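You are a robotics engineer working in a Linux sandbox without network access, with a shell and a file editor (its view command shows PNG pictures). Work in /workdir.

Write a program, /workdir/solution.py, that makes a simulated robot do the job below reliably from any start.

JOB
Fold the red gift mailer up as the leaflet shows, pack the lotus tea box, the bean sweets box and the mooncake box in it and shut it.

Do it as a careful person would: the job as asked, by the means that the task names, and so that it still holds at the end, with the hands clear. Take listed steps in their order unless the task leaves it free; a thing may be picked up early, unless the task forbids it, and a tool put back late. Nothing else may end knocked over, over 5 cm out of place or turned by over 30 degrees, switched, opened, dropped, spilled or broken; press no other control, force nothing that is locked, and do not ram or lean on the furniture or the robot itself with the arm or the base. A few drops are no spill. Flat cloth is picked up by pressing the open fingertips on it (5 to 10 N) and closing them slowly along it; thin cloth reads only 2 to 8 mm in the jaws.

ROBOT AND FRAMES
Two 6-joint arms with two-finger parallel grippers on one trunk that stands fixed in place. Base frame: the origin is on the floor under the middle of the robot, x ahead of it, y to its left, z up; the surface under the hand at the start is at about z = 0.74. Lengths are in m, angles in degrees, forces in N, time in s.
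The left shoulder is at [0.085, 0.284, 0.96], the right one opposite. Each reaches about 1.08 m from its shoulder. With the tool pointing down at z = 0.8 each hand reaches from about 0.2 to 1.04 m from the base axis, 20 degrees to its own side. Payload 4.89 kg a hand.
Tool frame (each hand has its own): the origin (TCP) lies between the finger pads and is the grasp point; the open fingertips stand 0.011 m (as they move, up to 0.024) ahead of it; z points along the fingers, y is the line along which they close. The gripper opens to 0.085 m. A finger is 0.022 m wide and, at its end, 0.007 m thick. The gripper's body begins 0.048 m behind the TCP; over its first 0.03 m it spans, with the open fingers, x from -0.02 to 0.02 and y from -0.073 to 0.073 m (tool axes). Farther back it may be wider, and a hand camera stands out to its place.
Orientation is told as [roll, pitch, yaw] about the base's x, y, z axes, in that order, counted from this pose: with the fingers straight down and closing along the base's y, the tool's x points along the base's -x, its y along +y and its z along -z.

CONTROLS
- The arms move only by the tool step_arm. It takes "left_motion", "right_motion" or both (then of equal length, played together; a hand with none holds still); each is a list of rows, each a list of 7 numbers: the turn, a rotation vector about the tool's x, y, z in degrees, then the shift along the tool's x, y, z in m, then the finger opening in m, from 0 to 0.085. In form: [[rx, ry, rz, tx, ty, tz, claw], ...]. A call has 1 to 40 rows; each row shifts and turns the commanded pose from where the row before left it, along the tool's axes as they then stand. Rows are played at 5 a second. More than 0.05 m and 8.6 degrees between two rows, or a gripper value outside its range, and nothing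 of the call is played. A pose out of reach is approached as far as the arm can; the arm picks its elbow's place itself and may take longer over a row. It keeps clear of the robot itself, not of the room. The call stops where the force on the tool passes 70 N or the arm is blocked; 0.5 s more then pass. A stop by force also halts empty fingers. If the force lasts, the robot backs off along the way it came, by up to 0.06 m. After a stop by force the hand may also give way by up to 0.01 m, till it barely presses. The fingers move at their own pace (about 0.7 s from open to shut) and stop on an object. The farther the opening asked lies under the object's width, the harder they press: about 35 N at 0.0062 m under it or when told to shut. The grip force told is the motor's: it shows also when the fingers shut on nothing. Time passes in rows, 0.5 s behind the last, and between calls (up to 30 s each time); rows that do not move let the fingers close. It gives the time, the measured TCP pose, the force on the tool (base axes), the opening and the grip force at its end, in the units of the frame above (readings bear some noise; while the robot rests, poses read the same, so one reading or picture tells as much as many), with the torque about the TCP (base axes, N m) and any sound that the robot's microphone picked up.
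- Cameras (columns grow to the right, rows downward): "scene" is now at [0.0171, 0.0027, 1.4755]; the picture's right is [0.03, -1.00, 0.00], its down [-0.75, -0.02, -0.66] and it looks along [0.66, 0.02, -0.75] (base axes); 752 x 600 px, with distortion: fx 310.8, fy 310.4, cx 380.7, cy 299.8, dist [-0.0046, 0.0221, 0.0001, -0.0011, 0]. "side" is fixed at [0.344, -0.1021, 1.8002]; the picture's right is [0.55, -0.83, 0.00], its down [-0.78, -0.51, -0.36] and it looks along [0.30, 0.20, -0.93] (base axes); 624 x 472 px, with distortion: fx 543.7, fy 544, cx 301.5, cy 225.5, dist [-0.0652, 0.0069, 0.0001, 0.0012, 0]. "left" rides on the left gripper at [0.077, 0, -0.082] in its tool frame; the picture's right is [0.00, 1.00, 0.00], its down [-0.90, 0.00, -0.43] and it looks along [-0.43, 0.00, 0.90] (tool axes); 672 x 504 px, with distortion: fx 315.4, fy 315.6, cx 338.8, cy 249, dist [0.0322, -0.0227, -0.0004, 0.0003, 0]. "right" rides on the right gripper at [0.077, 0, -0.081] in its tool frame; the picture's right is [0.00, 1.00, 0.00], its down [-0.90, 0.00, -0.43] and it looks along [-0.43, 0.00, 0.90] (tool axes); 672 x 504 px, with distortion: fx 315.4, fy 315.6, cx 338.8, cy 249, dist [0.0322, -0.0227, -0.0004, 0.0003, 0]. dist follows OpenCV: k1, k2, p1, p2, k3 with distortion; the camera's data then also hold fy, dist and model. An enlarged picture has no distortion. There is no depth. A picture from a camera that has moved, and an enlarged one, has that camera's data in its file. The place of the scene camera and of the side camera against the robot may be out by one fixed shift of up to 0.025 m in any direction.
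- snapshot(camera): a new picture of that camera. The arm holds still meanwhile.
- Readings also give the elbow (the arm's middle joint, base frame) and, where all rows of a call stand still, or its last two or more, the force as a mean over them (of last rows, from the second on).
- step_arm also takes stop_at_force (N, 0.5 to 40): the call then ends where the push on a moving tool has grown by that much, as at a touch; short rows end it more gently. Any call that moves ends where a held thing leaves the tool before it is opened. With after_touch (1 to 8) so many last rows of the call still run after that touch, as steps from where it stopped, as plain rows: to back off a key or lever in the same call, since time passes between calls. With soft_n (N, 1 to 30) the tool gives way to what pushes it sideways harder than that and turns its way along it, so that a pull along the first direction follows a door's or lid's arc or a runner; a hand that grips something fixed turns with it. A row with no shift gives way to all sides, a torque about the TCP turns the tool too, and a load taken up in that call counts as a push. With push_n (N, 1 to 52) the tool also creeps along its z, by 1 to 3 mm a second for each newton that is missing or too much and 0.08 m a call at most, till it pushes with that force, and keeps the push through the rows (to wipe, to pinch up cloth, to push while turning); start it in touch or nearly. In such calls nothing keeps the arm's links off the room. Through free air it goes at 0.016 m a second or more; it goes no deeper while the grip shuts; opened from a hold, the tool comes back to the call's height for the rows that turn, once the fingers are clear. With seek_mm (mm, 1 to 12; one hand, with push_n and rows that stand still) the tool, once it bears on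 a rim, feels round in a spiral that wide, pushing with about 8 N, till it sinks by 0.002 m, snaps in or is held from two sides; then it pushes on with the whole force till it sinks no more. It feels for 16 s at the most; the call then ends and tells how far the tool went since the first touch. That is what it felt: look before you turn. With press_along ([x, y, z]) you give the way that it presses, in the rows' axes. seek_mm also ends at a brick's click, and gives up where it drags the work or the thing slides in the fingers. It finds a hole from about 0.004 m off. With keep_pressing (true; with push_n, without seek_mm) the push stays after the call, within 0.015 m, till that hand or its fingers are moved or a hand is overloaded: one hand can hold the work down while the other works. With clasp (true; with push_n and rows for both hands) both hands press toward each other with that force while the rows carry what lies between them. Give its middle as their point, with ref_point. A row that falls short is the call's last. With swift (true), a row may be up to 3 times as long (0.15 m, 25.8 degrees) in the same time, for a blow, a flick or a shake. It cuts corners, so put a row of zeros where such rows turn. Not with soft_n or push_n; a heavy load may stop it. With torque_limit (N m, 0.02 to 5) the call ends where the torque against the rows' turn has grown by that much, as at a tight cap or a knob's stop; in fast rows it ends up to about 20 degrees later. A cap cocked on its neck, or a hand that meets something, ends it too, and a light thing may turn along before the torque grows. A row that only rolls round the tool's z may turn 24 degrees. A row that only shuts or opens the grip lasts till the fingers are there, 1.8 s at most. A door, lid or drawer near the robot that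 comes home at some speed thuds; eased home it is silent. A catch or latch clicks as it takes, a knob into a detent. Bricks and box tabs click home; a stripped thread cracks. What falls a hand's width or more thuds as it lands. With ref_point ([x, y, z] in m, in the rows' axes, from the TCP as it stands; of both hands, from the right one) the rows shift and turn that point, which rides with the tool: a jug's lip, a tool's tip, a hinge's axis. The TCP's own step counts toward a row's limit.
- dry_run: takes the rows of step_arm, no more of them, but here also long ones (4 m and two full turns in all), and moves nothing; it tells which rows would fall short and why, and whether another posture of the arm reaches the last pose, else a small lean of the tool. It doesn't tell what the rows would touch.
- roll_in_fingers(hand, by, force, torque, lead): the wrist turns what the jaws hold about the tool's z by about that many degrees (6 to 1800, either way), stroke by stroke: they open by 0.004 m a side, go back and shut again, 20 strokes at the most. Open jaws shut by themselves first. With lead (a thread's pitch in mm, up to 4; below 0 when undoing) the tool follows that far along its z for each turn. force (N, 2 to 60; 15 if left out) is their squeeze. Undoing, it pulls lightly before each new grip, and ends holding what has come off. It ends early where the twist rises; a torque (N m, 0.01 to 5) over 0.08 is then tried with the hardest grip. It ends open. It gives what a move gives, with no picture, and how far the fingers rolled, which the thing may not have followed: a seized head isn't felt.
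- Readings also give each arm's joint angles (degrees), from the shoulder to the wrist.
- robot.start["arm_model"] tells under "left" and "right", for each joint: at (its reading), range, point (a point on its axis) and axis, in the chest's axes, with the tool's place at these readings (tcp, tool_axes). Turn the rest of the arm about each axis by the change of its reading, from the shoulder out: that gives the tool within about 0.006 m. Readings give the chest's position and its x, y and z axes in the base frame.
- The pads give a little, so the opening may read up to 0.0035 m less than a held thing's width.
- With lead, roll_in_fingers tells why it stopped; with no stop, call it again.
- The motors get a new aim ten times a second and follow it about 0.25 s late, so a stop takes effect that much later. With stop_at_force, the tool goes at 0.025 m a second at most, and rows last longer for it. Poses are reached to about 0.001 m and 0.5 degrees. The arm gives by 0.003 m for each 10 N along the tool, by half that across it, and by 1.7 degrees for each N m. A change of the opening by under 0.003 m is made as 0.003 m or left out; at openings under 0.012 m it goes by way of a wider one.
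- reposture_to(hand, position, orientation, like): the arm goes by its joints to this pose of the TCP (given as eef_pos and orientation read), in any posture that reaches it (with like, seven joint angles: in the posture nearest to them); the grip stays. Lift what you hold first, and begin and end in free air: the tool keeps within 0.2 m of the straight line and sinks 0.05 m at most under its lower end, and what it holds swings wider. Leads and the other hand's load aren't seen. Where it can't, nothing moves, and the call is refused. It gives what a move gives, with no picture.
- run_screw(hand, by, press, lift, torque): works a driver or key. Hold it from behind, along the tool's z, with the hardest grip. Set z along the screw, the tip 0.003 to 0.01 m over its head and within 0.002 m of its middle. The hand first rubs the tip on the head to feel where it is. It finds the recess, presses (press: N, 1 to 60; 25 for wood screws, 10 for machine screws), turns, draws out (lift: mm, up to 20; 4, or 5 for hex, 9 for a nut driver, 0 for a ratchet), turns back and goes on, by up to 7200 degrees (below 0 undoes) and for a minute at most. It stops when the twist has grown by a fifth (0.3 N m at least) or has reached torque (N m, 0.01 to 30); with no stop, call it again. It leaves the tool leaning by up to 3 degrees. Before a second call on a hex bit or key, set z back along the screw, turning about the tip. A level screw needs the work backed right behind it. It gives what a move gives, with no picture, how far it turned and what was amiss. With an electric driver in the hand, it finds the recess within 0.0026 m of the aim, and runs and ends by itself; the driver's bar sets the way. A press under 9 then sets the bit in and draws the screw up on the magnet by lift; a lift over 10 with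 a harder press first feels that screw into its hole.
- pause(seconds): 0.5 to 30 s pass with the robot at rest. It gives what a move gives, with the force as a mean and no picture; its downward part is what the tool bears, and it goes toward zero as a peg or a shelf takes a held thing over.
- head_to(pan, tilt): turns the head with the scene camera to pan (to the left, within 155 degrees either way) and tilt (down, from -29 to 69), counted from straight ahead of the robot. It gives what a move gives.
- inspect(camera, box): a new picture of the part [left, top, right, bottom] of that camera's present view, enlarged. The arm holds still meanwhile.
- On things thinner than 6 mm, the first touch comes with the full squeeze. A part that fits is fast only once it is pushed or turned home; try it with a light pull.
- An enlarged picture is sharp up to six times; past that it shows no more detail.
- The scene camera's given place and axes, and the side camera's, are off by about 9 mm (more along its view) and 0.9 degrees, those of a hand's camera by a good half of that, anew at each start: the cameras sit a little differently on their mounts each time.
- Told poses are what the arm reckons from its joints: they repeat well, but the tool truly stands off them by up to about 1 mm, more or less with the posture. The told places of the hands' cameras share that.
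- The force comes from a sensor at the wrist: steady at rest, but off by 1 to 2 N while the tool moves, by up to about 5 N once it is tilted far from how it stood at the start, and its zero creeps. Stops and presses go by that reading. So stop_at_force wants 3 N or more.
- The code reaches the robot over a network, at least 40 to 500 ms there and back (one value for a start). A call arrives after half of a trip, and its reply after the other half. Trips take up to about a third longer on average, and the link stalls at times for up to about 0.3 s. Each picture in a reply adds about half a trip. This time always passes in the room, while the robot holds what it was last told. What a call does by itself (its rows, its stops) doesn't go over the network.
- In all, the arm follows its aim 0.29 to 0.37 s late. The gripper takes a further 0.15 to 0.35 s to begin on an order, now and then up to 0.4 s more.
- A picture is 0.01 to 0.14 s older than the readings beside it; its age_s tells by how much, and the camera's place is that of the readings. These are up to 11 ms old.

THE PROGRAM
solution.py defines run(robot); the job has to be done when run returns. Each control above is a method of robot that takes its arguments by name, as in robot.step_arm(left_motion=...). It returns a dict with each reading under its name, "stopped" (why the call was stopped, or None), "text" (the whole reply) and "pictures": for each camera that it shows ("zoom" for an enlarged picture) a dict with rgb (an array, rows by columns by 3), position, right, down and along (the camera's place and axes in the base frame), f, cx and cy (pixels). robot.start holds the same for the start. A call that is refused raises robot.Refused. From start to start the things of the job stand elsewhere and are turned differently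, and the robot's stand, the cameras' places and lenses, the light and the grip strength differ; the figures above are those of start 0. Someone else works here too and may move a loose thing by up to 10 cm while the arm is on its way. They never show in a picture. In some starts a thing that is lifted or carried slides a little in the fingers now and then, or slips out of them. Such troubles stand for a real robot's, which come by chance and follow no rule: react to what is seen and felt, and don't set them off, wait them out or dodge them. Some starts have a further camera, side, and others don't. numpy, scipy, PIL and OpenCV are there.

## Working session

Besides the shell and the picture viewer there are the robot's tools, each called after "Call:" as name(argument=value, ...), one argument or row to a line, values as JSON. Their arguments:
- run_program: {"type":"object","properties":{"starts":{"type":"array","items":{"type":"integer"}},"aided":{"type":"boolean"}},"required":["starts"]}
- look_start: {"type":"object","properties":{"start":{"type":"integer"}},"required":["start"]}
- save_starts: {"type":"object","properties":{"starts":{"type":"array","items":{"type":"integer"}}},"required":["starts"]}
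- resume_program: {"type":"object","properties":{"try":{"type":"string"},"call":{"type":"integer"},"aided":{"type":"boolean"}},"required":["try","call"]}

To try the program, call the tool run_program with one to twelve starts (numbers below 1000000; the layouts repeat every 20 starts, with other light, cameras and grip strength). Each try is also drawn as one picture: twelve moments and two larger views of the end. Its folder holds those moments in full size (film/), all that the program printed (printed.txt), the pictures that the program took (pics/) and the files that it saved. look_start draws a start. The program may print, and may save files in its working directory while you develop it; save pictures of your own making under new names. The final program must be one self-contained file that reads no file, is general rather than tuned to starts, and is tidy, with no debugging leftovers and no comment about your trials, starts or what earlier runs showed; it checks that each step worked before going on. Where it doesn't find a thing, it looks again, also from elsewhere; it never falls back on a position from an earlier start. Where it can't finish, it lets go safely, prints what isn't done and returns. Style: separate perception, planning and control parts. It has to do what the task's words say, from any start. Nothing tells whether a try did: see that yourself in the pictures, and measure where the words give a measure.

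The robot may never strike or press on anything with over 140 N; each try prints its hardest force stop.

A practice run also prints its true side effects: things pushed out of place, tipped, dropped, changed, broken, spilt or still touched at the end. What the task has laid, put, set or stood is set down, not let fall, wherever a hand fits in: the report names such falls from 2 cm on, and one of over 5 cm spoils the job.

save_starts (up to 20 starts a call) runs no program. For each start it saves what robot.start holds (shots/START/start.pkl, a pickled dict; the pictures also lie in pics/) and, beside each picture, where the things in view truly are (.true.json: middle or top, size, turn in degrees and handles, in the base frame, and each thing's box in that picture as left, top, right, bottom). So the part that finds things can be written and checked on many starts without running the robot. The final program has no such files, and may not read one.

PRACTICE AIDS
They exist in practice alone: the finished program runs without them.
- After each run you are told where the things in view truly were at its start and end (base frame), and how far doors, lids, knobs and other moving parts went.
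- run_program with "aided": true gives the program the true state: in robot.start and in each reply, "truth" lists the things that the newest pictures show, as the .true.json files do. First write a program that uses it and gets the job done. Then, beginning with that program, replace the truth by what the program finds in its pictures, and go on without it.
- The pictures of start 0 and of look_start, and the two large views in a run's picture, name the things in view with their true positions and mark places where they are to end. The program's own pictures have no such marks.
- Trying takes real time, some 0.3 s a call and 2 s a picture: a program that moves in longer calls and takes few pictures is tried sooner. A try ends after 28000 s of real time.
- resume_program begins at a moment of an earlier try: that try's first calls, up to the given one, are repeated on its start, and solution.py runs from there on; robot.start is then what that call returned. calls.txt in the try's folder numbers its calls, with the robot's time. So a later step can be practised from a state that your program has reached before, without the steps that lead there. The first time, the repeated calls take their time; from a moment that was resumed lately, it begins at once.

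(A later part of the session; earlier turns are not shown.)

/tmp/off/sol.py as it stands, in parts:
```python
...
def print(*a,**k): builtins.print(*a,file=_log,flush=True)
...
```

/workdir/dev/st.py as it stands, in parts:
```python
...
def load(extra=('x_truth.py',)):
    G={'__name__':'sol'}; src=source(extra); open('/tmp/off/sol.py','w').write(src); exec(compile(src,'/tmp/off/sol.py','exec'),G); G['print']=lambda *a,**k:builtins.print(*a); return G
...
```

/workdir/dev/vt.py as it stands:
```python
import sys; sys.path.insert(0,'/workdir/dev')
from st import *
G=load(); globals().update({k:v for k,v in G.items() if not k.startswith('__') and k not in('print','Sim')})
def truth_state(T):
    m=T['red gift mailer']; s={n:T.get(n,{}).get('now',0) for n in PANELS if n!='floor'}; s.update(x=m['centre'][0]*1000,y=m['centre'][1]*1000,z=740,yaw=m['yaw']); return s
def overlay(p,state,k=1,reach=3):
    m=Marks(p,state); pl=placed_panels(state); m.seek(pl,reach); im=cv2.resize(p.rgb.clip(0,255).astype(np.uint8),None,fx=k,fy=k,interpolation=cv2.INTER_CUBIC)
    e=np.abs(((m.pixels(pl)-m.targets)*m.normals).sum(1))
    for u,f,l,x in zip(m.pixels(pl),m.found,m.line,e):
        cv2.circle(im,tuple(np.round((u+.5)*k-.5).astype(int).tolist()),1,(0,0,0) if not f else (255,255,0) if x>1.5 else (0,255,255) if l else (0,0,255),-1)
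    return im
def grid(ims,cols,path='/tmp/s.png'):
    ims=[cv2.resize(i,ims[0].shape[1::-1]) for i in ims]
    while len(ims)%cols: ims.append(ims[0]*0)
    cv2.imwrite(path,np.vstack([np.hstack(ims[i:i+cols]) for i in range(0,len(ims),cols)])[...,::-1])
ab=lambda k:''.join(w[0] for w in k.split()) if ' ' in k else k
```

```bash
cd /workdir; ls start0/pics pics | head -40; ls runs/020_start18 runs/020_start18/*/ | head -60; cat runs/020_start18/log.txt | tail -30; python3 - <<'E'
import json,glob
for f in glob.glob('shots/18/pics/*.true.json')[:1]:
    for t in json.load(open(f))['things']: print(t)
E
```

```text
pics:

start0/pics:
000_left.json
000_left.png
000_right.json
000_right.png
000_scene.json
000_scene.png
000_side.json
000_side.png
runs/020_start18:
calls.txt
film
film.png
log.txt
look_002.pkl
look_032_sq.pkl
pics
printed.txt
solution.py

runs/020_start18/film/:
00_203s.png
01_214s.png
02_214s.png
03_228s.png
04_228s.png
05_240s.png
06_240s.png
07_253s.png
08_253s.png
09_268s.png
10_268s.png
11_274s.png

runs/020_start18/pics/:
118_left.json
118_left.png
119_right.json
119_right.png
154_left.json
154_left.png
  look [806 669] [-0.8  0.3] 0.4 fw76 bw72 lid-1 tf1 lfe86(85) lbe83(83) rfe84(83) rbe83(83)
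#6 ears t216 L -170,-58,169.3 F-0,0,1 w85 | R 91,2,62.3 F0,0,7 w70 @201,-1,-85 rfe83 lfe85 lbe83 rbe83 fw77 bw74
#7 ears t218 L -170,-58,169.3 F-0,0,1 w85 | R 91,2,59.6 F1,0,6 w61 @201,-1,-85 fw83 bw80
#8 ears t220 L -170,-58,169.3 F-0,0,1 w85 | R 92,1,58.7 F1,0,5 w55 @201,-1,-85 fw86 bw83
#9 ears t222 L -170,-58,169.3 F0,0,0 w85 | R 91,1,56.8 F1,0,6 w46 @201,-1,-85 fw89 bw87 lid-3
#10 ears t228 L -170,-58,169.3 F-1,0,1 w85 | R 91,1,56.5 F1,-0,7 w43 @201,-1,-85 
#11 ears t229 L -170,-58,169.3 F-0,0,1 w85 | R 91,1,55.6 F1,-0,6 w37 @201,-1,-85 
#13 pinch t235 L -91,7,16.0 F-1,-0,0 w3 | R 91,0,55.9 F0,-0,7 w37 @201,0,-85 lfe89 lbe89
#14 aside t240 L -91,7,16.0 F-2,-0,1 w3 | R 241,-1,9.8 F2,-2,2 @201,0,-85 lid-2
#15 tilt t242 L -92,7,16.5 F-1,-0,1 w3 | R 241,-1,10.1 F2,-2,1 @201,0,-85 tilt6 low6
#17 under t245 L -90,7,16.3 F-2,0,0 w3 | R 191,-0,53.4 F2,-2,1 @201,-1,-85 tilt1 rwt8 riw7 low1 row26
#18 lift t248 L -90,6,16.0 F-3,0,1 w3 | R 165,-0,86.0 F2,-1,0 w24 @201,0,-84 tilt1 row54
#19 lift t250 L -90,6,16.0 F-3,0,0 w3 | R 125,-0,107.8 F1,-1,1 w60 @201,0,-84 rfe89 row83
#20 over t252 L -91,6,15.9 F-3,0,0 w3 | R 102,-1,87.2 F3,-1,1 w60 @201,1,-85 rwt18 riw13 rbe90 row90
#21 over t253 L -91,6,15.9 F-3,1,0 w3 | R 89,0,78.7 F2,-0,2 w60 @201,1,-85 rwt45
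#22 over t255 L -91,6,15.8 F-2,1,0 w3 | R 78,-0,64.6 F1,-0,2 w60 @200,1,-85 rwt74
#23 over t257 L -90,6,15.8 F-2,1,0 w3 | R 79,-0,52.4 F0,-0,2 w60 @200,0,-85 rwt94 riw11
#24 over t259 L -90,6,15.9 F-0,0,0 w3 | R 85,-1,42.6 F-2,1,2 w60 @200,0,-85 rwt99 riw24
#25 squeeze t261 L -90,6,15.8 F-1,0,0 w3 | R 71,-1,29.4 F-0,-0,1 w46 @200,0,-85 riw34
#26 squeeze t262 L -91,6,15.8 F-3,0,0 w3 | R 78,-0,25.1 F1,-0,3 w30 @200,0,-85 riw51
#27 squeeze t264 L -90,6,15.9 F-0,-0,0 w3 | R 84,-1,24.2 F-3,0,3 w22 @200,-1,-85 rwt97 riw64
#28 squeeze t266 L -90,6,15.9 F1,0,0 w3 | R 87,-0,25.2 F-2,-0,5 w17 @201,-2,-85 rwt78 riw91
#29 squeeze t268 L -90,6,16.0 F-1,0,1 w3 | R 90,-1,24.8 F-1,-1,5 w10 @200,0,-85 riw101
#30 squeeze t270 L -90,6,16.0 F-1,-0,1 w3 | R 90,-0,23.5 F-0,-1,9 w10 @200,0,-85 rwt80 heard: click, click
#31 squeeze t271 L -90,6,16.0 F-2,-0,1 w3 | R 90,-0,23.1 F-1,-1,8 w10 @200,0,-85 
#33 open! t274 L -90,5,16.8 F-2,0,1 w3 | R 90,-1,21.2 F-0,-0,0 w30 @201,0,-85 rfe90 lfe90 rwt81 riw99 lbe90 rbe90 row90 fw89 bw87
{'name': 'red gift mailer', 'centre': [0.619, -0.025, 0.741], 'size': [0.186, 0.113, 0.003], 'yaw': -83.0, 'tilt': 0, 'foot_top_z': [0.74, 0.743], 'box': [216, 209, 316, 308]}
{'name': 'lotus tea box', 'centre': [0.548, -0.388, 0.75], 'size': [0.045, 0.08, 0.02], 'yaw': -63.0, 'tilt': 0, 'foot_top_z': [0.74, 0.76], 'box': [395, 160, 437, 194]}
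{'name': 'red gift mailer inside', 'top': [0.623, -0.024, 0.743], 'size': [0.142, 0.086], 'yaw': -83.0}
{'name': 'bean sweets box', 'centre': [0.614, 0.307, 0.749], 'size': [0.04, 0.075, 0.018], 'yaw': -77.0, 'tilt': 0, 'foot_top_z': [0.74, 0.758], 'box': [121, 342, 163, 381]}
{'name': 'mooncake box', 'centre': [0.768, 0.234, 0.751], 'size': [0.052, 0.052, 0.022], 'yaw': -139.0, 'tilt': 0, 'foot_top_z': [0.74, 0.762], 'box': [111, 266, 143, 295]}
{'name': 'red gift mailer right inner wall', 'centre': [0.642, -0.218, 0.741], 'handles': [[0.645, -0.241, 0.741]], 'moves': 'turns', 'axis': [-0.99, -0.12, 0.0], 'pivot': [0.638, -0.187, 0.741], 'now': 0.0, 'shut_open': [90.0, 0.0], 'box': [302, 169, 355, 220]}
{'name': 'red gift mailer right wall top', 'centre': [0.638, -0.184, 0.741], 'moves': 'turns', 'axis': [-0.99, -0.12, 0.0], 'pivot': [0.638, -0.18, 0.741], 'now': 0.0, 'shut_open': [90.0, 0.0], 'box': [300, 188, 337, 222]}
{'name': 'red gift mailer left inner wall', 'centre': [0.597, 0.168, 0.741], 'handles': [[0.594, 0.191, 0.741]], 'moves': 'turns', 'axis': [0.99, 0.12, 0.0], 'pivot': [0.6, 0.137, 0.741], 'now': 0.0, 'shut_open': [90.0, 0.0], 'box': [174, 296, 230, 352]}
{'name': 'red gift mailer right outer wall', 'centre': [0.634, -0.149, 0.741], 'moves': 'turns', 'axis': [-0.99, -0.12, 0.0], 'pivot': [0.63, -0.117, 0.741], 'now': -0.0, 'shut_open': [90.0, 0.0], 'box': [278, 189, 337, 245]}
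{'name': 'red gift mailer right front ear', 'centre': [0.547, -0.149, 0.741], 'handles': [[0.553, -0.168, 0.741]], 'moves': 'turns', 'axis': [-0.99, -0.12, 0.0], 'pivot': [0.542, -0.124, 0.741], 'now': -0.0, 'shut_open': [90.0, 0.0], 'box': [316, 231, 346, 265]}
{'name': 'red gift mailer left wall top', 'centre': [0.601, 0.134, 0.741], 'moves': 'turns', 'axis': [0.99, 0.12, 0.0], 'pivot': [0.601, 0.13, 0.741], 'now': 0.0, 'shut_open': [90.0, 0.0], 'box': [195, 294, 231, 332]}
{'name': 'red gift mailer right back ear', 'centre': [0.719, -0.129, 0.741], 'handles': [[0.717, -0.149, 0.741]], 'moves': 'turns', 'axis': [-0.99, -0.12, 0.0], 'pivot': [0.718, -0.104, 0.741], 'now': 0.0, 'shut_open': [90.0, 0.0], 'box': [258, 180, 291, 209]}
{'name': 'red gift mailer left outer wall', 'centre': [0.605, 0.099, 0.741], 'moves': 'turns', 'axis': [0.99, 0.12, 0.0], 'pivot': [0.608, 0.068, 0.741], 'now': -0.0, 'shut_open': [90.0, 0.0], 'box': [195, 271, 254, 331]}
{'name': 'red gift mailer left front ear', 'centre': [0.52, 0.079, 0.741], 'handles': [[0.521, 0.099, 0.741]], 'moves': 'turns', 'axis': [0.99, 0.12, 0.0], 'pivot': [0.521, 0.054, 0.741], 'now': -0.0, 'shut_open': [90.0, 0.0], 'box': [240, 309, 276, 340]}
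{'name': 'red gift mailer left back ear', 'centre': [0.692, 0.1, 0.741], 'handles': [[0.686, 0.118, 0.741]], 'moves': 'turns', 'axis': [0.99, 0.12, 0.0], 'pivot': [0.697, 0.075, 0.741], 'now': 0.0, 'shut_open': [90.0, 0.0], 'box': [186, 250, 216, 285]}
{'name': 'red gift mailer right lid wing', 'centre': [0.805, -0.109, 0.741], 'handles': [[0.819, -0.13, 0.741]], 'moves': 'turns', 'axis': [-0.99, -0.12, 0.0], 'pivot': [0.801, -0.086, 0.741], 'now': 0.0, 'shut_open': [90.0, 0.0], 'box': [222, 151, 258, 192]}
```

```bash
cd /workdir; python3 - <<'E'
import json,glob,pickle
seen={}
for f in glob.glob('shots/18/pics/*.true.json')+glob.glob('shots/38/pics/*.true.json'):
    for t in json.load(open(f))['things']: seen.setdefault(t['name'],t)
for k in seen:
    if 'lid' in k or 'tuck' in k or 'leaf' in k or ' wall' in k and 'left' not in k and 'right' not in k or 'mailer' not in k: print(seen[k])
print(list(seen))
E
ls runs/*/pics | grep -i zoom | head; ls /tmp/*.png | head -50; cat runs/020_start18/printed.txt; tail -5 runs/020_start18/calls.txt
```

```text
{'name': 'lotus tea box', 'centre': [0.548, -0.388, 0.75], 'size': [0.045, 0.08, 0.02], 'yaw': -63.0, 'tilt': 0, 'foot_top_z': [0.74, 0.76], 'box': [395, 160, 437, 194]}
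{'name': 'bean sweets box', 'centre': [0.614, 0.307, 0.749], 'size': [0.04, 0.075, 0.018], 'yaw': -77.0, 'tilt': 0, 'foot_top_z': [0.74, 0.758], 'box': [121, 342, 163, 381]}
{'name': 'mooncake box', 'centre': [0.768, 0.234, 0.751], 'size': [0.052, 0.052, 0.022], 'yaw': -139.0, 'tilt': 0, 'foot_top_z': [0.74, 0.762], 'box': [111, 266, 143, 295]}
{'name': 'red gift mailer right lid wing', 'centre': [0.805, -0.109, 0.741], 'handles': [[0.819, -0.13, 0.741]], 'moves': 'turns', 'axis': [-0.99, -0.12, 0.0], 'pivot': [0.801, -0.086, 0.741], 'now': 0.0, 'shut_open': [90.0, 0.0], 'box': [222, 151, 258, 192]}
{'name': 'red gift mailer front wall', 'centre': [0.532, -0.035, 0.741], 'moves': 'turns', 'axis': [-0.12, 0.99, 0.0], 'pivot': [0.563, -0.032, 0.741], 'now': 0.0, 'shut_open': [90.0, 0.0], 'box': [246, 265, 342, 316]}
{'name': 'red gift mailer back wall', 'centre': [0.707, -0.015, 0.741], 'moves': 'turns', 'axis': [0.12, -0.99, 0.0], 'pivot': [0.675, -0.018, 0.741], 'now': -0.0, 'shut_open': [90.0, 0.0], 'box': [228, 180, 322, 230]}
['red gift mailer', 'lotus tea box', 'red gift mailer inside', 'bean sweets box', 'mooncake box', 'red gift mailer right inner wall', 'red gift mailer right wall top', 'red gift mailer left inner wall', 'red gift mailer right outer wall', 'red gift mailer right front ear', 'red gift mailer left wall top', 'red gift mailer right back ear', 'red gift mailer left outer wall', 'red gift mailer left front ear', 'red gift mailer left back ear', 'red gift mailer right lid wing', 'red gift mailer front wall', 'red gift mailer back wall']
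001_zoom.json
001_zoom.png
002_zoom.json
002_zoom.png
003_zoom.json
003_zoom.png
004_zoom.json
004_zoom.png
005_zoom.json
005_zoom.png
/tmp/m.png
/tmp/m0.png
/tmp/m1.png
/tmp/s.png
115 268.2 s step_arm
116 269.5 s step_arm
117 271.1 s step_arm
118 271.6 s snapshot
119 274.2 s step_arm
```

View /workdir/runs/020_start18/film.png

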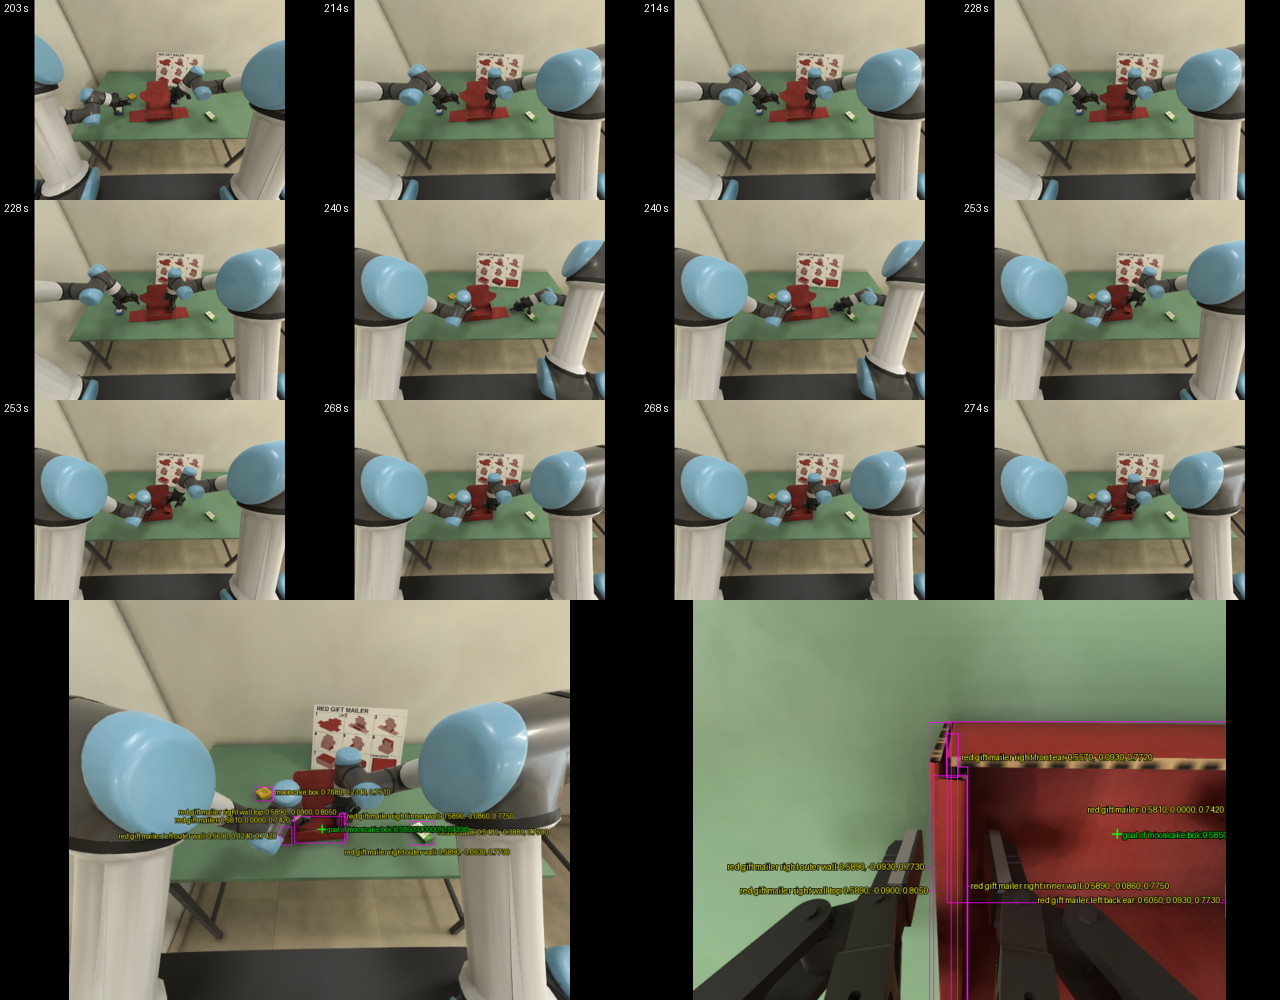

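```bash
cd /workdir; ls -la runs/*/pics/*zoom*png | head
```

```text
-rw-r--r-- 1 agent agent 526173 Jan  1  1970 runs/002_start10/pics/001_zoom.png
-rw-r--r-- 1 agent agent 482900 Jan  1  1970 runs/002_start10/pics/002_zoom.png
-rw-r--r-- 1 agent agent 486221 Jan  1  1970 runs/002_start10/pics/003_zoom.png
-rw-r--r-- 1 agent agent 460096 Jan  1  1970 runs/002_start10/pics/004_zoom.png
-rw-r--r-- 1 agent agent 471228 Jan  1  1970 runs/002_start10/pics/005_zoom.png
-rw-r--r-- 1 agent agent 471899 Jan  1  1970 runs/002_start10/pics/006_zoom.png
-rw-r--r-- 1 agent agent 480826 Jan  1  1970 runs/002_start10/pics/007_zoom.png
-rw-r--r-- 1 agent agent 458759 Jan  1  1970 runs/002_start10/pics/008_zoom.png
-rw-r--r-- 1 agent agent 470134 Jan  1  1970 runs/002_start10/pics/009_zoom.png
-rw-r--r-- 1 agent agent 448211 Jan  1  1970 runs/002_start10/pics/010_zoom.png
```

```bash
cd /workdir; python3 - <<'E'
import cv2,glob,numpy as np
fs=sorted(glob.glob('runs/002_start10/pics/*zoom.png'))
ims=[cv2.resize(cv2.imread(f),(300,240)) for f in fs]
print(len(fs),cv2.imread(fs[0]).shape)
while len(ims)%4: ims.append(ims[0]*0)
cv2.imwrite('/tmp/m.png',np.vstack([np.hstack(ims[i:i+4]) for i in range(0,len(ims),4)]))
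E
```

```text
11 (599, 752, 3)
```

View /tmp/m.png

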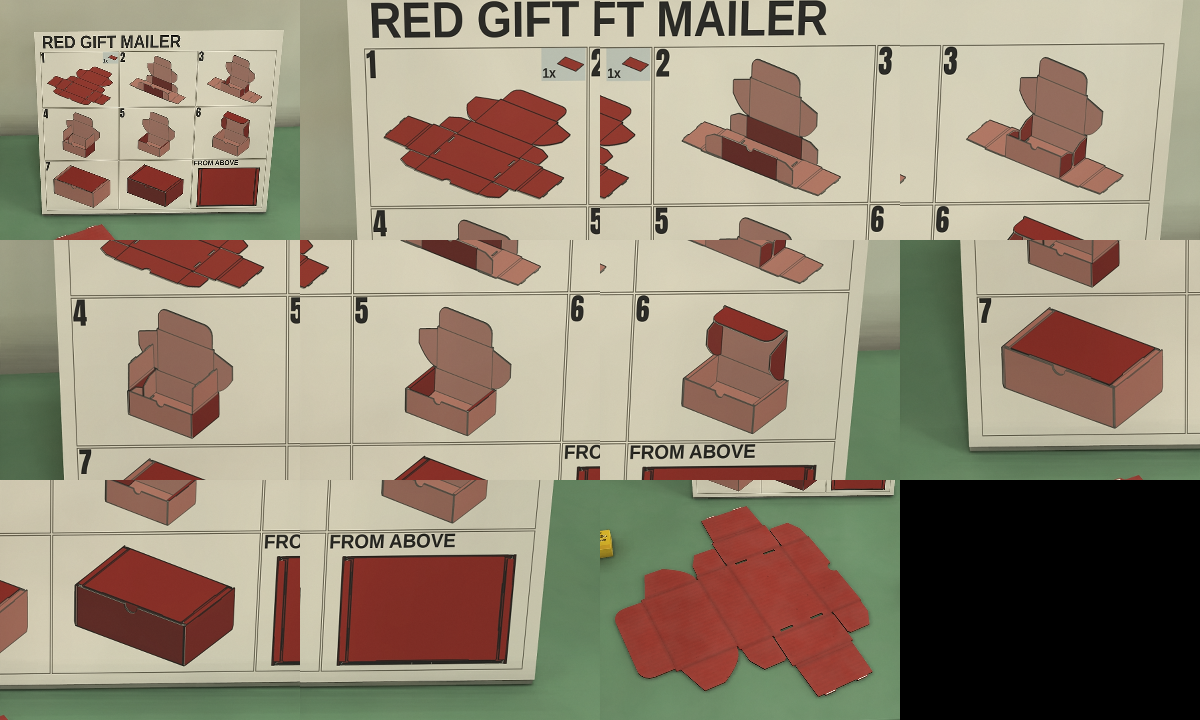

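```bash
cd /workdir; cat runs/016_start18/log.txt | cut -c1-200; grep -h "fold" runs/014_start18/log.txt | cut -c1-160
```

```text
#4 slid t157 L -4,10,5.0 F-1,-4,10 | R 151,-180,169.9 F0,-1,0 w85 @203,-5,-84 rfe83 rbe83 fw77 bw69
#5 slid t158 L -5,10,4.9 F2,0,9 | R 155,-178,169.9 F0,-1,0 w85 @201,-1,-84 
#9 standby! t164 L -170,-60,170.5 F-1,-0,1 w85 | R 170,-60,169.8 F0,-1,0 w85 @200,0,-84 rfe83 rbe83 fw77 bw69
#12 near t173 L 117,-91,15.8 F1,-0,2 | R -24,0,7.9 F0,-4,15 @200,0,-84 
#13 fold t176 L 93,-23,16.5 F2,-1,2 | R -25,0,7.9 F-0,-3,15 @201,0,-85 lfe95 fw84
#14 fold t178 L 67,-30,16.4 F2,1,2 | R -25,0,7.9 F-0,-4,15 @201,0,-85 lfe148 fw76
#16 ear! t186 L 198,-33,96.1 F1,-0,2 | R -25,1,7.9 F-1,-3,15 @201,0,-85 lfe85 rfe83 rbe83 fw75 bw69
#17 near t188 L 117,95,16.7 F1,-0,2 | R -25,0,7.9 F0,-4,16 @201,0,-85 
#18 fold t192 L 91,26,15.8 F4,-0,2 | R -25,1,8.0 F0,-4,16 @201,0,-85 bw85 lbe96
#19 fold t194 L 64,33,15.9 F4,-1,2 | R -25,1,8.0 F0,-5,16 @201,0,-85 bw75 lbe145
#21 ear! t201 L 199,37,96.8 F3,-0,2 | R -25,1,8.0 F-1,-4,16 @201,0,-85 lfe85 rfe83 rbe83 fw75 bw72 lbe144
#25 standby! t207 L -170,-60,170.0 F-0,0,1 w85 | R 170,-59,170.0 F0,-0,0 w85 @201,-1,-85 lfe85 rfe83 rbe83 fw75 bw72 lbe83
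#27 pinch t215 L -31,-65,33.2 F-1,-0,1 w3 | R 243,-7,10.5 F2,-2,2 @201,-1,-85 
#28 tilt t217 L -35,-57,40.6 F-1,-0,2 w3 | R 243,-7,10.5 F1,-2,2 @201,-1,-85 tilt6 low6 fw90
#30 under t221 L -31,-57,34.5 F1,-0,6 w3 | R 195,-8,54.9 F2,-1,0 @201,-1,-85 rwt8 riw7 row28 low1
#31 lift t223 L -31,-57,34.3 F1,0,6 w3 | R 158,-8,96.5 F2,-1,0 @201,-1,-85 rfe86 row54
#32 lift t225 L -32,-57,34.1 F-0,-1,8 w3 | R 101,-7,116.8 F2,-1,1 @201,-1,-85 rfe89 rbe87 row83
#33 over t226 L -32,-56,34.1 F-1,-0,7 w3 | R 65,1,113.5 F3,-1,1 @202,0,-85 rwt20 riw14 rbe92 row90
#34 over t228 L -31,-56,34.1 F-2,-1,7 w3 | R 66,1,89.2 F2,0,3 w42 @202,0,-85 riw4
#35 over t230 L -31,-57,34.0 F-1,-1,8 w3 | R 73,1,69.5 F5,-4,18 w71 @201,-1,-85 rwt17 rbe84 row77
#36 over t232 L -31,-57,34.0 F-2,1,5 w3 | R 81,1,60.2 F13,-8,33 w73 @201,-1,-85 rwt30 riw12 row68
#37 over t234 L -35,-57,34.8 F-16,-1,9 w3 | R 94,3,45.1 F23,-3,27 w75 @201,5,-84 rfe86 rwt62 riw7 row46
#38 TROUBLE a move was cut short: stopped in row 3 (right hand): the force on the tool passed its limit at 80 N (the readings are from after the stop); the commanded pose is now the measured one t236 
#26 fold t50 L -31,12,5.0 F-2,-3,19 | R 54,229,110.5 F2,-2,2 @80,0,-82 bw36 lid2 tf2
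#29 fold t56 L -150,-26,7.0 F-1,-2,20 w34 | R 54,29,202.6 F2,-1,1 @78,1,-82 tilt2 bw95 lid9
#30 fold t59 L -150,-26,7.0 F-0,-4,20 w35 | R 54,-106,124.3 F1,-1,2 @78,1,-82 lid13
#40 fold t84 L -27,-83,35.4 F-4,-2,-3 w60 | R 27,14,4.4 F1,-3,19 @78,1,-83 fw26
#41 fold t87 L -25,-65,51.5 F-1,-3,-1 w39 | R 28,15,4.3 F1,-1,18 @79,2,-83 fw61
#42 fold t89 L -25,-34,55.2 F0,-4,1 w35 | R 27,15,4.3 F1,-0,19 @80,2,-83 fw97
#43 fold t91 L -25,-4,41.3 F-1,-5,7 w35 | R 27,15,4.3 F0,-0,18 @80,2,-83 rfe-4 lfe-4 fw137
#53 fold t118 L -25,-0,7.3 F-1,-2,17 | R 92,-22,16.5 F3,-1,1 @79,1,-83 rfe96 fw84
#54 fold t120 L -25,-0,7.3 F-2,-3,17 | R 66,-28,16.7 F2,-1,1 @79,1,-83 rfe144 fw78
#58 fold t132 L -25,-0,7.3 F-1,-2,17 | R 90,24,16.7 F1,-1,1 @79,1,-83 rbe98 bw83
#59 fold t134 L -25,-0,7.3 F-1,-2,17 | R 65,31,16.2 F1,-2,2 @79,1,-83 rbe144 bw74
```

```bash
cd /workdir; cat dev/e3.py dev/e4.py dev/e5.py | cut -c1-220; for d in runs/003* runs/004* runs/005* runs/007_start18; do echo == $d; cat $d/log.txt $d/printed.txt 2>/dev/null | cut -c1-170 | head -24; done; cat /tmp/edges.py
```

```text
def run(robot):
    b=Bot(robot)
    m=b.truth['red gift mailer']; b.F=F=Fr(m['centre'],-83.3)
    H=lambda z:F.pose((0,45,z),-90,35,90,w=0.07,off=(-11,0))
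    o=(-11,0)
    def arc(a,r=63,lean=0): return F.pose((0,-56.6-r*np.cos(np.radians(a)),0.7+r*np.sin(np.radians(a))),-90,lean,-90,off=o)
    b.go(left=F.pose((0,-135,160),-90,20,-90),right=F.pose((120,100,160),-90,35,90,w=0.07)); b.show('above')
    b.go(left=[F.pose((0,-135,20),-90),arc(0,67)],right=[H(40),H(8)]); b.show('near')
    b.go(right=H(-2),v=0.003); b.show('press')
    b.note(robot.snapshot(camera='left'))
    b.go(left=[arc(0,64),arc(0,63.9),arc(0,63.8)],push_n=5,press_along=[-1,0,0]); b.show('push')
    b.go(left=[arc(a,63.8) for a in (1,2,3,4,6,8,10)],push_n=5,press_along=[-1,0,0]); b.show('a10')
    b.go(left=[arc(a,63.8) for a in range(12,41,2)],push_n=5,press_along=[-1,0,0]); b.show('a40')
    b.sync('left')
    b.note(robot.snapshot(camera='left'))
    b.go(left=F.pose((0,-125,40),-90,off=o),v=0.01); b.show('release')
    b.note(robot.pause(seconds=2)); b.show('pause')
def run(robot):
    import os
    print(os.getcwd(), time.time())
    b=Bot(robot)
    V=int(robot.start['pictures']['scene']['rgb'].sum())
    sid=[min(SIDS,key=lambda s:abs(SIDS[s]-V))]
    print(sid)
    sid=sid[0]
    m=b.truth['red gift mailer']; b.F=F=Fr(m['centre'],-83.3)
    o=(-11,0)
    if sid in (18,38):
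        H=lambda z:F.pose((15,45,z),-90,35,90,w=0.07,off=(-11,0))
        def arc(a,r=63,lean=0): return F.pose((25,-56.6-r*np.cos(np.radians(a)),0.7+r*np.sin(np.radians(a))),-90,lean,-90,off=o)
        b.go(left=[F.pose((0,-135,160),-90,20,-90),F.pose((25,-135,20),-90),arc(0,66)],right=[F.pose((120,100,160),-90,35,90,w=0.07),H(40),H(5)]); b.show('near')
        b.go(right=H(-4),v=0.005); b.show('press')
        if sid==18:
            b.go(left=[arc(0,61)]); b.show('push')
            b.go(left=[arc(a,61) for a in (2,5,10)]); b.show('a10')
            b.go(left=[arc(a,61.5) for a in range(15,41,5)]); b.show('a40')
        else:
            b.go(left=[arc(0,62)]); b.show('push')
            b.go(left=[arc(a,62) for a in (0,1,2,5,10)],push_n=5,press_along=[-1,0,0]); b.show('a10')
            b.go(left=[arc(a,62) for a in range(15,41,5)],push_n=5,press_along=[-1,0,0]); b.show('a40')
            b.sync('left')
        b.go(left=arc(5,75)); b.show('release')
        if b.angles().get('front wall',0)<12: return
        def face(a,r=52,lean=30):
            a=np.radians(a); return F.pose((25,-56.6-r*np.cos(a)-1.5*np.sin(a),1.5+r*np.sin(a)-1.5*np.cos(a)),-90,lean,-90,off=o)
        b.go(left=[face(12,75),face(12,59)]); b.show('under')
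        b.go(left=[face(a,59) for a in (20,30,40)]+[face(a,54) for a in range(50,91,10)]); b.show('90')
        b.go(left=[face(a,54) for a in range(80,29,-10)]); b.show('rel')
        b.go(left=[face(a,54) for a in range(40,121,10)]); b.show('120')
        b.go(left=[face(a,54) for a in range(110,49,-10)]); b.show('rel')
        b.go(left=[face(a,54,45) for a in range(60,151,10)]); b.show('150')
        b.go(left=[face(a,54,45) for a in range(140,59,-10)]); b.show('rel')
        b.note(robot.pause(seconds=4)); b.show('pause')
    else:
        H=lambda z:F.pose((45,0,z),180,35,0,w=0.07,off=(-11,0))
        def arc(a,r=131,lean=0): return F.pose((-93.3-r*np.cos(np.radians(a)),0,0.7+r*np.sin(np.radians(a))),180,lean,180,off=o)
        b.go(left=[F.pose((-240,0,100),180),F.pose((-240,0,20),180),arc(0,135)],right=[F.pose((120,0,160),180,35,0,w=0.07),H(40),H(5)]); b.show('near')
        b.go(right=H(-4),v=0.005); b.show('press')
        b.go(left=[arc(0,129.5)]); b.show('push')
        b.go(left=[arc(a,129.5) for a in (1,2,5)]); b.show('a5')
        b.go(left=[arc(a,129.5) for a in (7,10)]); b.show('a10')
        b.go(left=[arc(a,129.5) for a in (15,20)]); b.show('a20')
        b.go(left=[arc(a,129.5) for a in (25,30)]); b.show('a30')
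        b.go(left=arc(10,150)); b.show('release')
    print(time.time())
def run(robot):
    b=Bot(robot); V=SID//20
    m=b.truth['red gift mailer']
    if SID%20==18:
        b.F=F=Fr(m['centre'],-83.3)
        H=lambda z:F.pose((15,45,z),-90,35,90,w=0.07,off=(-11,0))
        if V in(0,1): P=lambda y,z:F.pose((25,y,z),-90,off=(-11,0))
        if V==2: P=lambda y,z:F.pose((-40,y,z+0.7),180,6,-90,w=0.06,off=(0,30*YS))
        if V==3: P=lambda y,z:F.pose((25,y,z+1.9),-90,5,-90,off=(-11,0))
        if V==4: P=lambda y,z:F.pose((-40,y,z),180,0,-90,off=(0,-7*YS))
        YS=1
        if V in (2,4):
            R=P(0,0)[1]; YS=1 if (F.M.T@R[:,1])[1]<0 else -1
        b.go(left=[F.pose((0,-135,160),-90,20,-90),P(-124,20),P(-124,2)],right=[F.pose((120,100,160),-90,35,90,w=0.07),H(40),H(5)]); b.show('near')
        b.go(right=H(-7),left=P(-124,-0.5),v=0.005); b.show('press')
        y=-119.5+[2.5,4.5,3.5,3.5,3.5][V]
        b.go(left=P(y,-0.3),v=0.003); b.show('push')
        for z in (0.7,1.4,2,2.7,3.4,4,5,6,8):
            b.go(left=P(y,z)); b.show(f'z{z}')
        b.note(robot.snapshot(camera='left'))
    else:
        b.F=F=Fr(m['centre'],-13)
        H=lambda z:F.pose((30,0,z),180,25,-60,w=0.0)
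        P=lambda x,z:F.pose((x,0,z),0,50,180,off=(11,0))
        b.go(left=[P(-260,150),P(-250,30),P(-250,-8)],right=[H(150),H(40),H(10)]); b.show('near')
        b.go(right=H(1),left=P(-212,-8),v=0.01); b.show('press')
        def arc(a,r=115): return P(-93.3-r*np.cos(np.radians(a)),r*np.sin(np.radians(a)))
        for a in (2,5,10,20,30,45):
            b.go(left=arc(a),v=0.015); b.show(f'a{a}')
        b.go(left=arc(10),v=0.015); b.show('rel')
        b.note(robot.pause(seconds=2)); b.show('pause')
== runs/003_start18
t: 1.7
left_eef_pos: [0.5607, 0.3108, 1.0652]
left_orientation: [0.0, 0.0, 0.1]
left_wrist_force: [0.1, 0.0, -0.1]
left_wrist_torque: [0.03, 0.01, 0.02]
left_width: 0.0851
left_grip_force: 0.0
left_joint angles: [-2.9, 1.4, 0.0, 100.0, 101.4, 90.0, -2.8]
left_elbow: [0.071, 0.4141, 1.3849]
right_eef_pos: [0.5499, -0.4505, 1.0497]
right_orientation: [0.2, -0.2, 0.1]
right_wrist_force: [0.0, 0.3, -0.3]
right_wrist_torque: [-0.05, 0.01, 0.0]
right_width: 0.0851
right_grip_force: 0.0
right_joint angles: [-19.5, -1.3, 0.0, 105.0, 103.9, 89.8, -19.6]
right_elbow: [0.0541, -0.4099, 1.385]
right joints allow a turn about the tool's z of: [190.0, -150.0]
chest position: [0.0001, -0.0001, 0.96]
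chest axes: [[1.0, -0.0001, 0.0], [0.0001, 1.0, 0.0], [0.0, 0.0, 1.0]]
head pan, tilt: [-0.2, 45.0]
dict_keys(['stopped', 'text', 't', 'left_eef_pos', 'left_orientation', 'left_wrist_force', 'left_wrist_torque', 'left_width', 'left_grip_force', 'left_joint angles', 'lef
 t 5.0 l [0.7257, -0.0042, 0.9667] [-0.1, 24.2, -0.1] F[0.3, -1.5, 1.1] w0.0851 g0.0 r [0.5503, -0.4502, 1.0497] [0.0, 0.0, 0.1] F[0.2, 0.4, -0.1] w0.0851 g0.0
      [0.619, -0.025, 0.741] -83.0 0 {}
== runs/004_start18
above t 2.7 | l e[-1.1, -0.8, 0.5] F[-0.1, 0.2, -0.1] w0.0 | r e[-0.3, -0.4, -0.4] F[-0.7, -1.3, 0.3] w0.0 []
        [0.619, -0.025, 0.741] -83.0 0 {}
near t 4.0 | l e[-0.6, -0.5, 0.1] F[-0.2, -0.2, 0.2] w0.0 | r e[0.3, -0.0, -0.8] F[-0.5, -1.1, 0.6] w0.0 []
        [0.619, -0.025, 0.741] -83.0 0 {}
STOP stopped in row 1 (left hand): the force on the tool changed by as much as was asked; the commanded pose now lies on the row's line, as far along as the tool got
touch t 5.9 | l e[0.0, 0.0, 0.0] F[0.5, -0.3, 0.7] w0.0 | r e[0.3, -0.1, -0.6] F[-1.0, -0.9, 0.3] w0.0 ["stopped in row 1 (left hand): the force on the tool changed by as
        [0.619, -0.025, 0.741] -83.0 0 {}
[0.4783, 0.0084, 0.7638]
up t 7.1 | l e[0.5, 0.4, -0.6] F[0.1, 0.0, 0.3] w0.0 | r e[0.3, -0.1, -0.6] F[-0.7, -0.9, 0.3] w0.0 []
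        [0.619, -0.025, 0.741] -83.0 0 {}
[0.4796, 0.0093, 0.7646]
press t 9.0 | l e[0.3, 0.5, -0.6] F[0.0, 0.3, 0.4] w0.0 | r e[0.7, -0.4, 1.7] F[-2.4, -0.9, 6.0] w0.0 []
        [0.619, -0.025, 0.741] -83.0 0 {}
pause t 10.8 | l e[0.3, 0.5, -0.6] F[0.1, 0.1, 0.2] w0.0 | r e[0.7, -0.4, 1.7] F[-2.4, -0.7, 6.1] w0.0 []
        [0.619, -0.025, 0.741] -83.0 0 {}
zero t 12.1 | l e[0.3, 0.5, -0.6] F[0.1, -0.2, 0.0] w0.0 | r e[0.7, -0.4, 1.7] F[-2.4, -0.5, 6.0] w0.0 []
        [0.619, -0.025, 0.741] -83.0 0 {}
zero t 13.4 | l e[0.3, 0.5, -0.6] F[0.0, 0.1, -0.1] w0.0 | r e[0.7, -0.4, 1.7] F[-2.6, -0.7, 5.8] w0.0 []
        [0.619, -0.025, 0.741] -83.0 0 {}
keep t 14.6 | l e[0.2, 0.4, -0.6] F[-0.1, 0.2, 0.1] w0.0 | r e[0.6, -0.2, 1.2] F[-1.3, -2.8, 11.1] w0.0 []
        [0.619, -0.025, 0.741] -83.0 0 {}
r65 t 16.6 | l e[-0.3, -0.1, 0.2] F[0.0, -0.1, -0.2] w0.0 | r e[0.6, -0.0, 1.0] F[-2.5, -5.4, 14.7] w0.0 []
        [0.62, -0.024, 0.741] -83.0 0 {}
r63 t 18.1 | l e[0.5, -0.4, 0.4] F[0.2, -0.1, 0.1] w0.0 | r e[0.6, -0.0, 1.0] F[-2.5, -5.2, 14.6] w0.0 []
== runs/005_start18
above t2.8/7 | l [0.5, -135.7, 160.4] F[-1.6, 0.1, 0.1] | r [120.0, 100.5, 159.7] F[1.2, -0.4, 0.1]  [0.0, 0.0, 1.0] -83.0 0 {}
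near t4.8/13 | l [0.1, -135.4, 1.0] F[0.4, -0.0, 0.4] | r [-0.1, 36.2, 13.9] F[1.3, -0.3, 0.4]  [0.0, 0.0, 1.0] -83.0 0 {}
press t6.7/20 | l [0.1, -135.3, 1.1] F[0.1, -0.2, 0.1] | r [0.5, 36.6, 9.2] F[2.0, -3.9, 12.6]  [0.0, 0.0, 1.0] -83.0 0 {}
push t8.9/34 | l [0.7, -127.7, 1.0] F[-0.1, -0.4, -0.4] | r [0.4, 36.7, 9.3] F[1.9, -3.9, 12.7]  [0.0, 0.0, 1.0] -83.0 0 {}
a10 t11.3/47 | l [0.5, -117.2, 11.8] F[0.2, -0.3, -0.2] | r [0.4, 36.7, 9.3] F[2.3, -3.4, 12.6]  [0.0, 0.0, 1.0] -83.0 0 {}
a40 t15.3/69 | l [-0.1, -82.3, 41.5] F[0.0, -0.5, -0.2] | r [0.4, 36.8, 9.3] F[2.1, -3.4, 12.7]  [0.0, 0.0, 1.0] -83.0 0 {}
release t18.1/85 | l [0.3, -135.6, 41.1] F[0.2, 0.4, -0.2] | r [0.4, 36.8, 9.3] F[2.1, -3.4, 12.5]  [0.0, 0.0, 1.0] -83.0 0 {}
pause t21.0/100 | l [0.3, -135.5, 41.1] F[0.2, 0.3, -0.1] | r [0.4, 36.8, 9.3] F[1.8, -3.4, 12.4]  [0.0, 0.0, 1.0] -83.0 0 {}
== runs/007_start18
/workdir/runs/007_start18 1798474442.7988043
[18]
near t3.7/10 | l [26.0, -134.8, 1.0] F[0.2, -0.1, 0.3] | r [15.7, 36.8, 10.7] F[1.4, -0.1, 0.0]  [0.0, 0.0, 1.0] -83.0 0 {}
press t5.1/14 | l [25.8, -134.8, 1.4] F[-0.1, -0.3, 0.2] | r [15.2, 36.9, 9.1] F[2.5, -4.7, 17.4]  [0.0, 0.0, 1.0] -83.0 0 {}
push t6.3/22 | l [25.6, -130.1, 0.9] F[-0.4, -2.5, 0.4] | r [15.2, 36.9, 9.1] F[2.2, -4.3, 17.8]  [0.0, 0.0, 1.0] -83.0 0 {}
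a10 t8.0/34 | l [25.4, -128.5, 11.1] F[-0.2, -0.2, -0.4] | r [15.2, 36.9, 9.1] F[2.1, -4.1, 17.3]  [0.0, 0.0, 1.0] -83.0 0 {}
a40 t10.2/46 | l [25.5, -115.0, 40.5] F[0.2, -0.1, -0.7] | r [15.1, 37.0, 9.1] F[2.5, -3.9, 17.6]  [0.0, 0.0, 1.0] -83.0 0 {}
release t11.4/52 | l [25.4, -142.9, 7.6] F[-0.1, 0.0, 0.1] | r [15.1, 37.1, 9.2] F[2.0, -4.2, 17.7]  [0.0, 0.0, 1.0] -83.0 0 {}
import sys; sys.path.insert(0,'/workdir/dev')
from vt import *
for n in range(20):
    d=pickle.load(open(f'/workdir/shots/{n}/start.pkl','rb')); T={}
    for f in glob.glob(f'/workdir/shots/{n}/pics/*.true.json'):
        for t in json.load(open(f))['things']: T[t['name'].replace('red gift mailer ','')]=t
    st=truth_state(T); mount=np.zeros(6); p=Picture('scene',d['pictures']['scene'],mount)
    s2=search_mailer([p],dict(st)); 
    mount[3:]=np.array([st['x']-s2['x'],st['y']-s2['y'],0])@p.told_axes.T
    m0=mount.copy(); p.told_position=p.place()[0]; mount[:]=0
    sup=fit_mailer([p],st,{},[mount],(8,5,3,3,3)); F=find_table_edge([p],740)
    f=Frame((st['x'],st['y'],740),st['yaw'])
    print(n,'edge',F.origin[0].round(),round(F.yaw,1),'blank',round(st['x']-F.origin[0]),round(st['y']),st['yaw'],[(round(T[k]['centre'][0]*1000-F.origin[0]),round(T[k]['centre'][1]*1000),round(T[k]['yaw'])) for k in BOX],[ (k,np.round(np.array(t.get('centre',t.get('top',[0,0,0])))*1000).tolist()) for k,t in T.items() if 'leaf' in k])
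```

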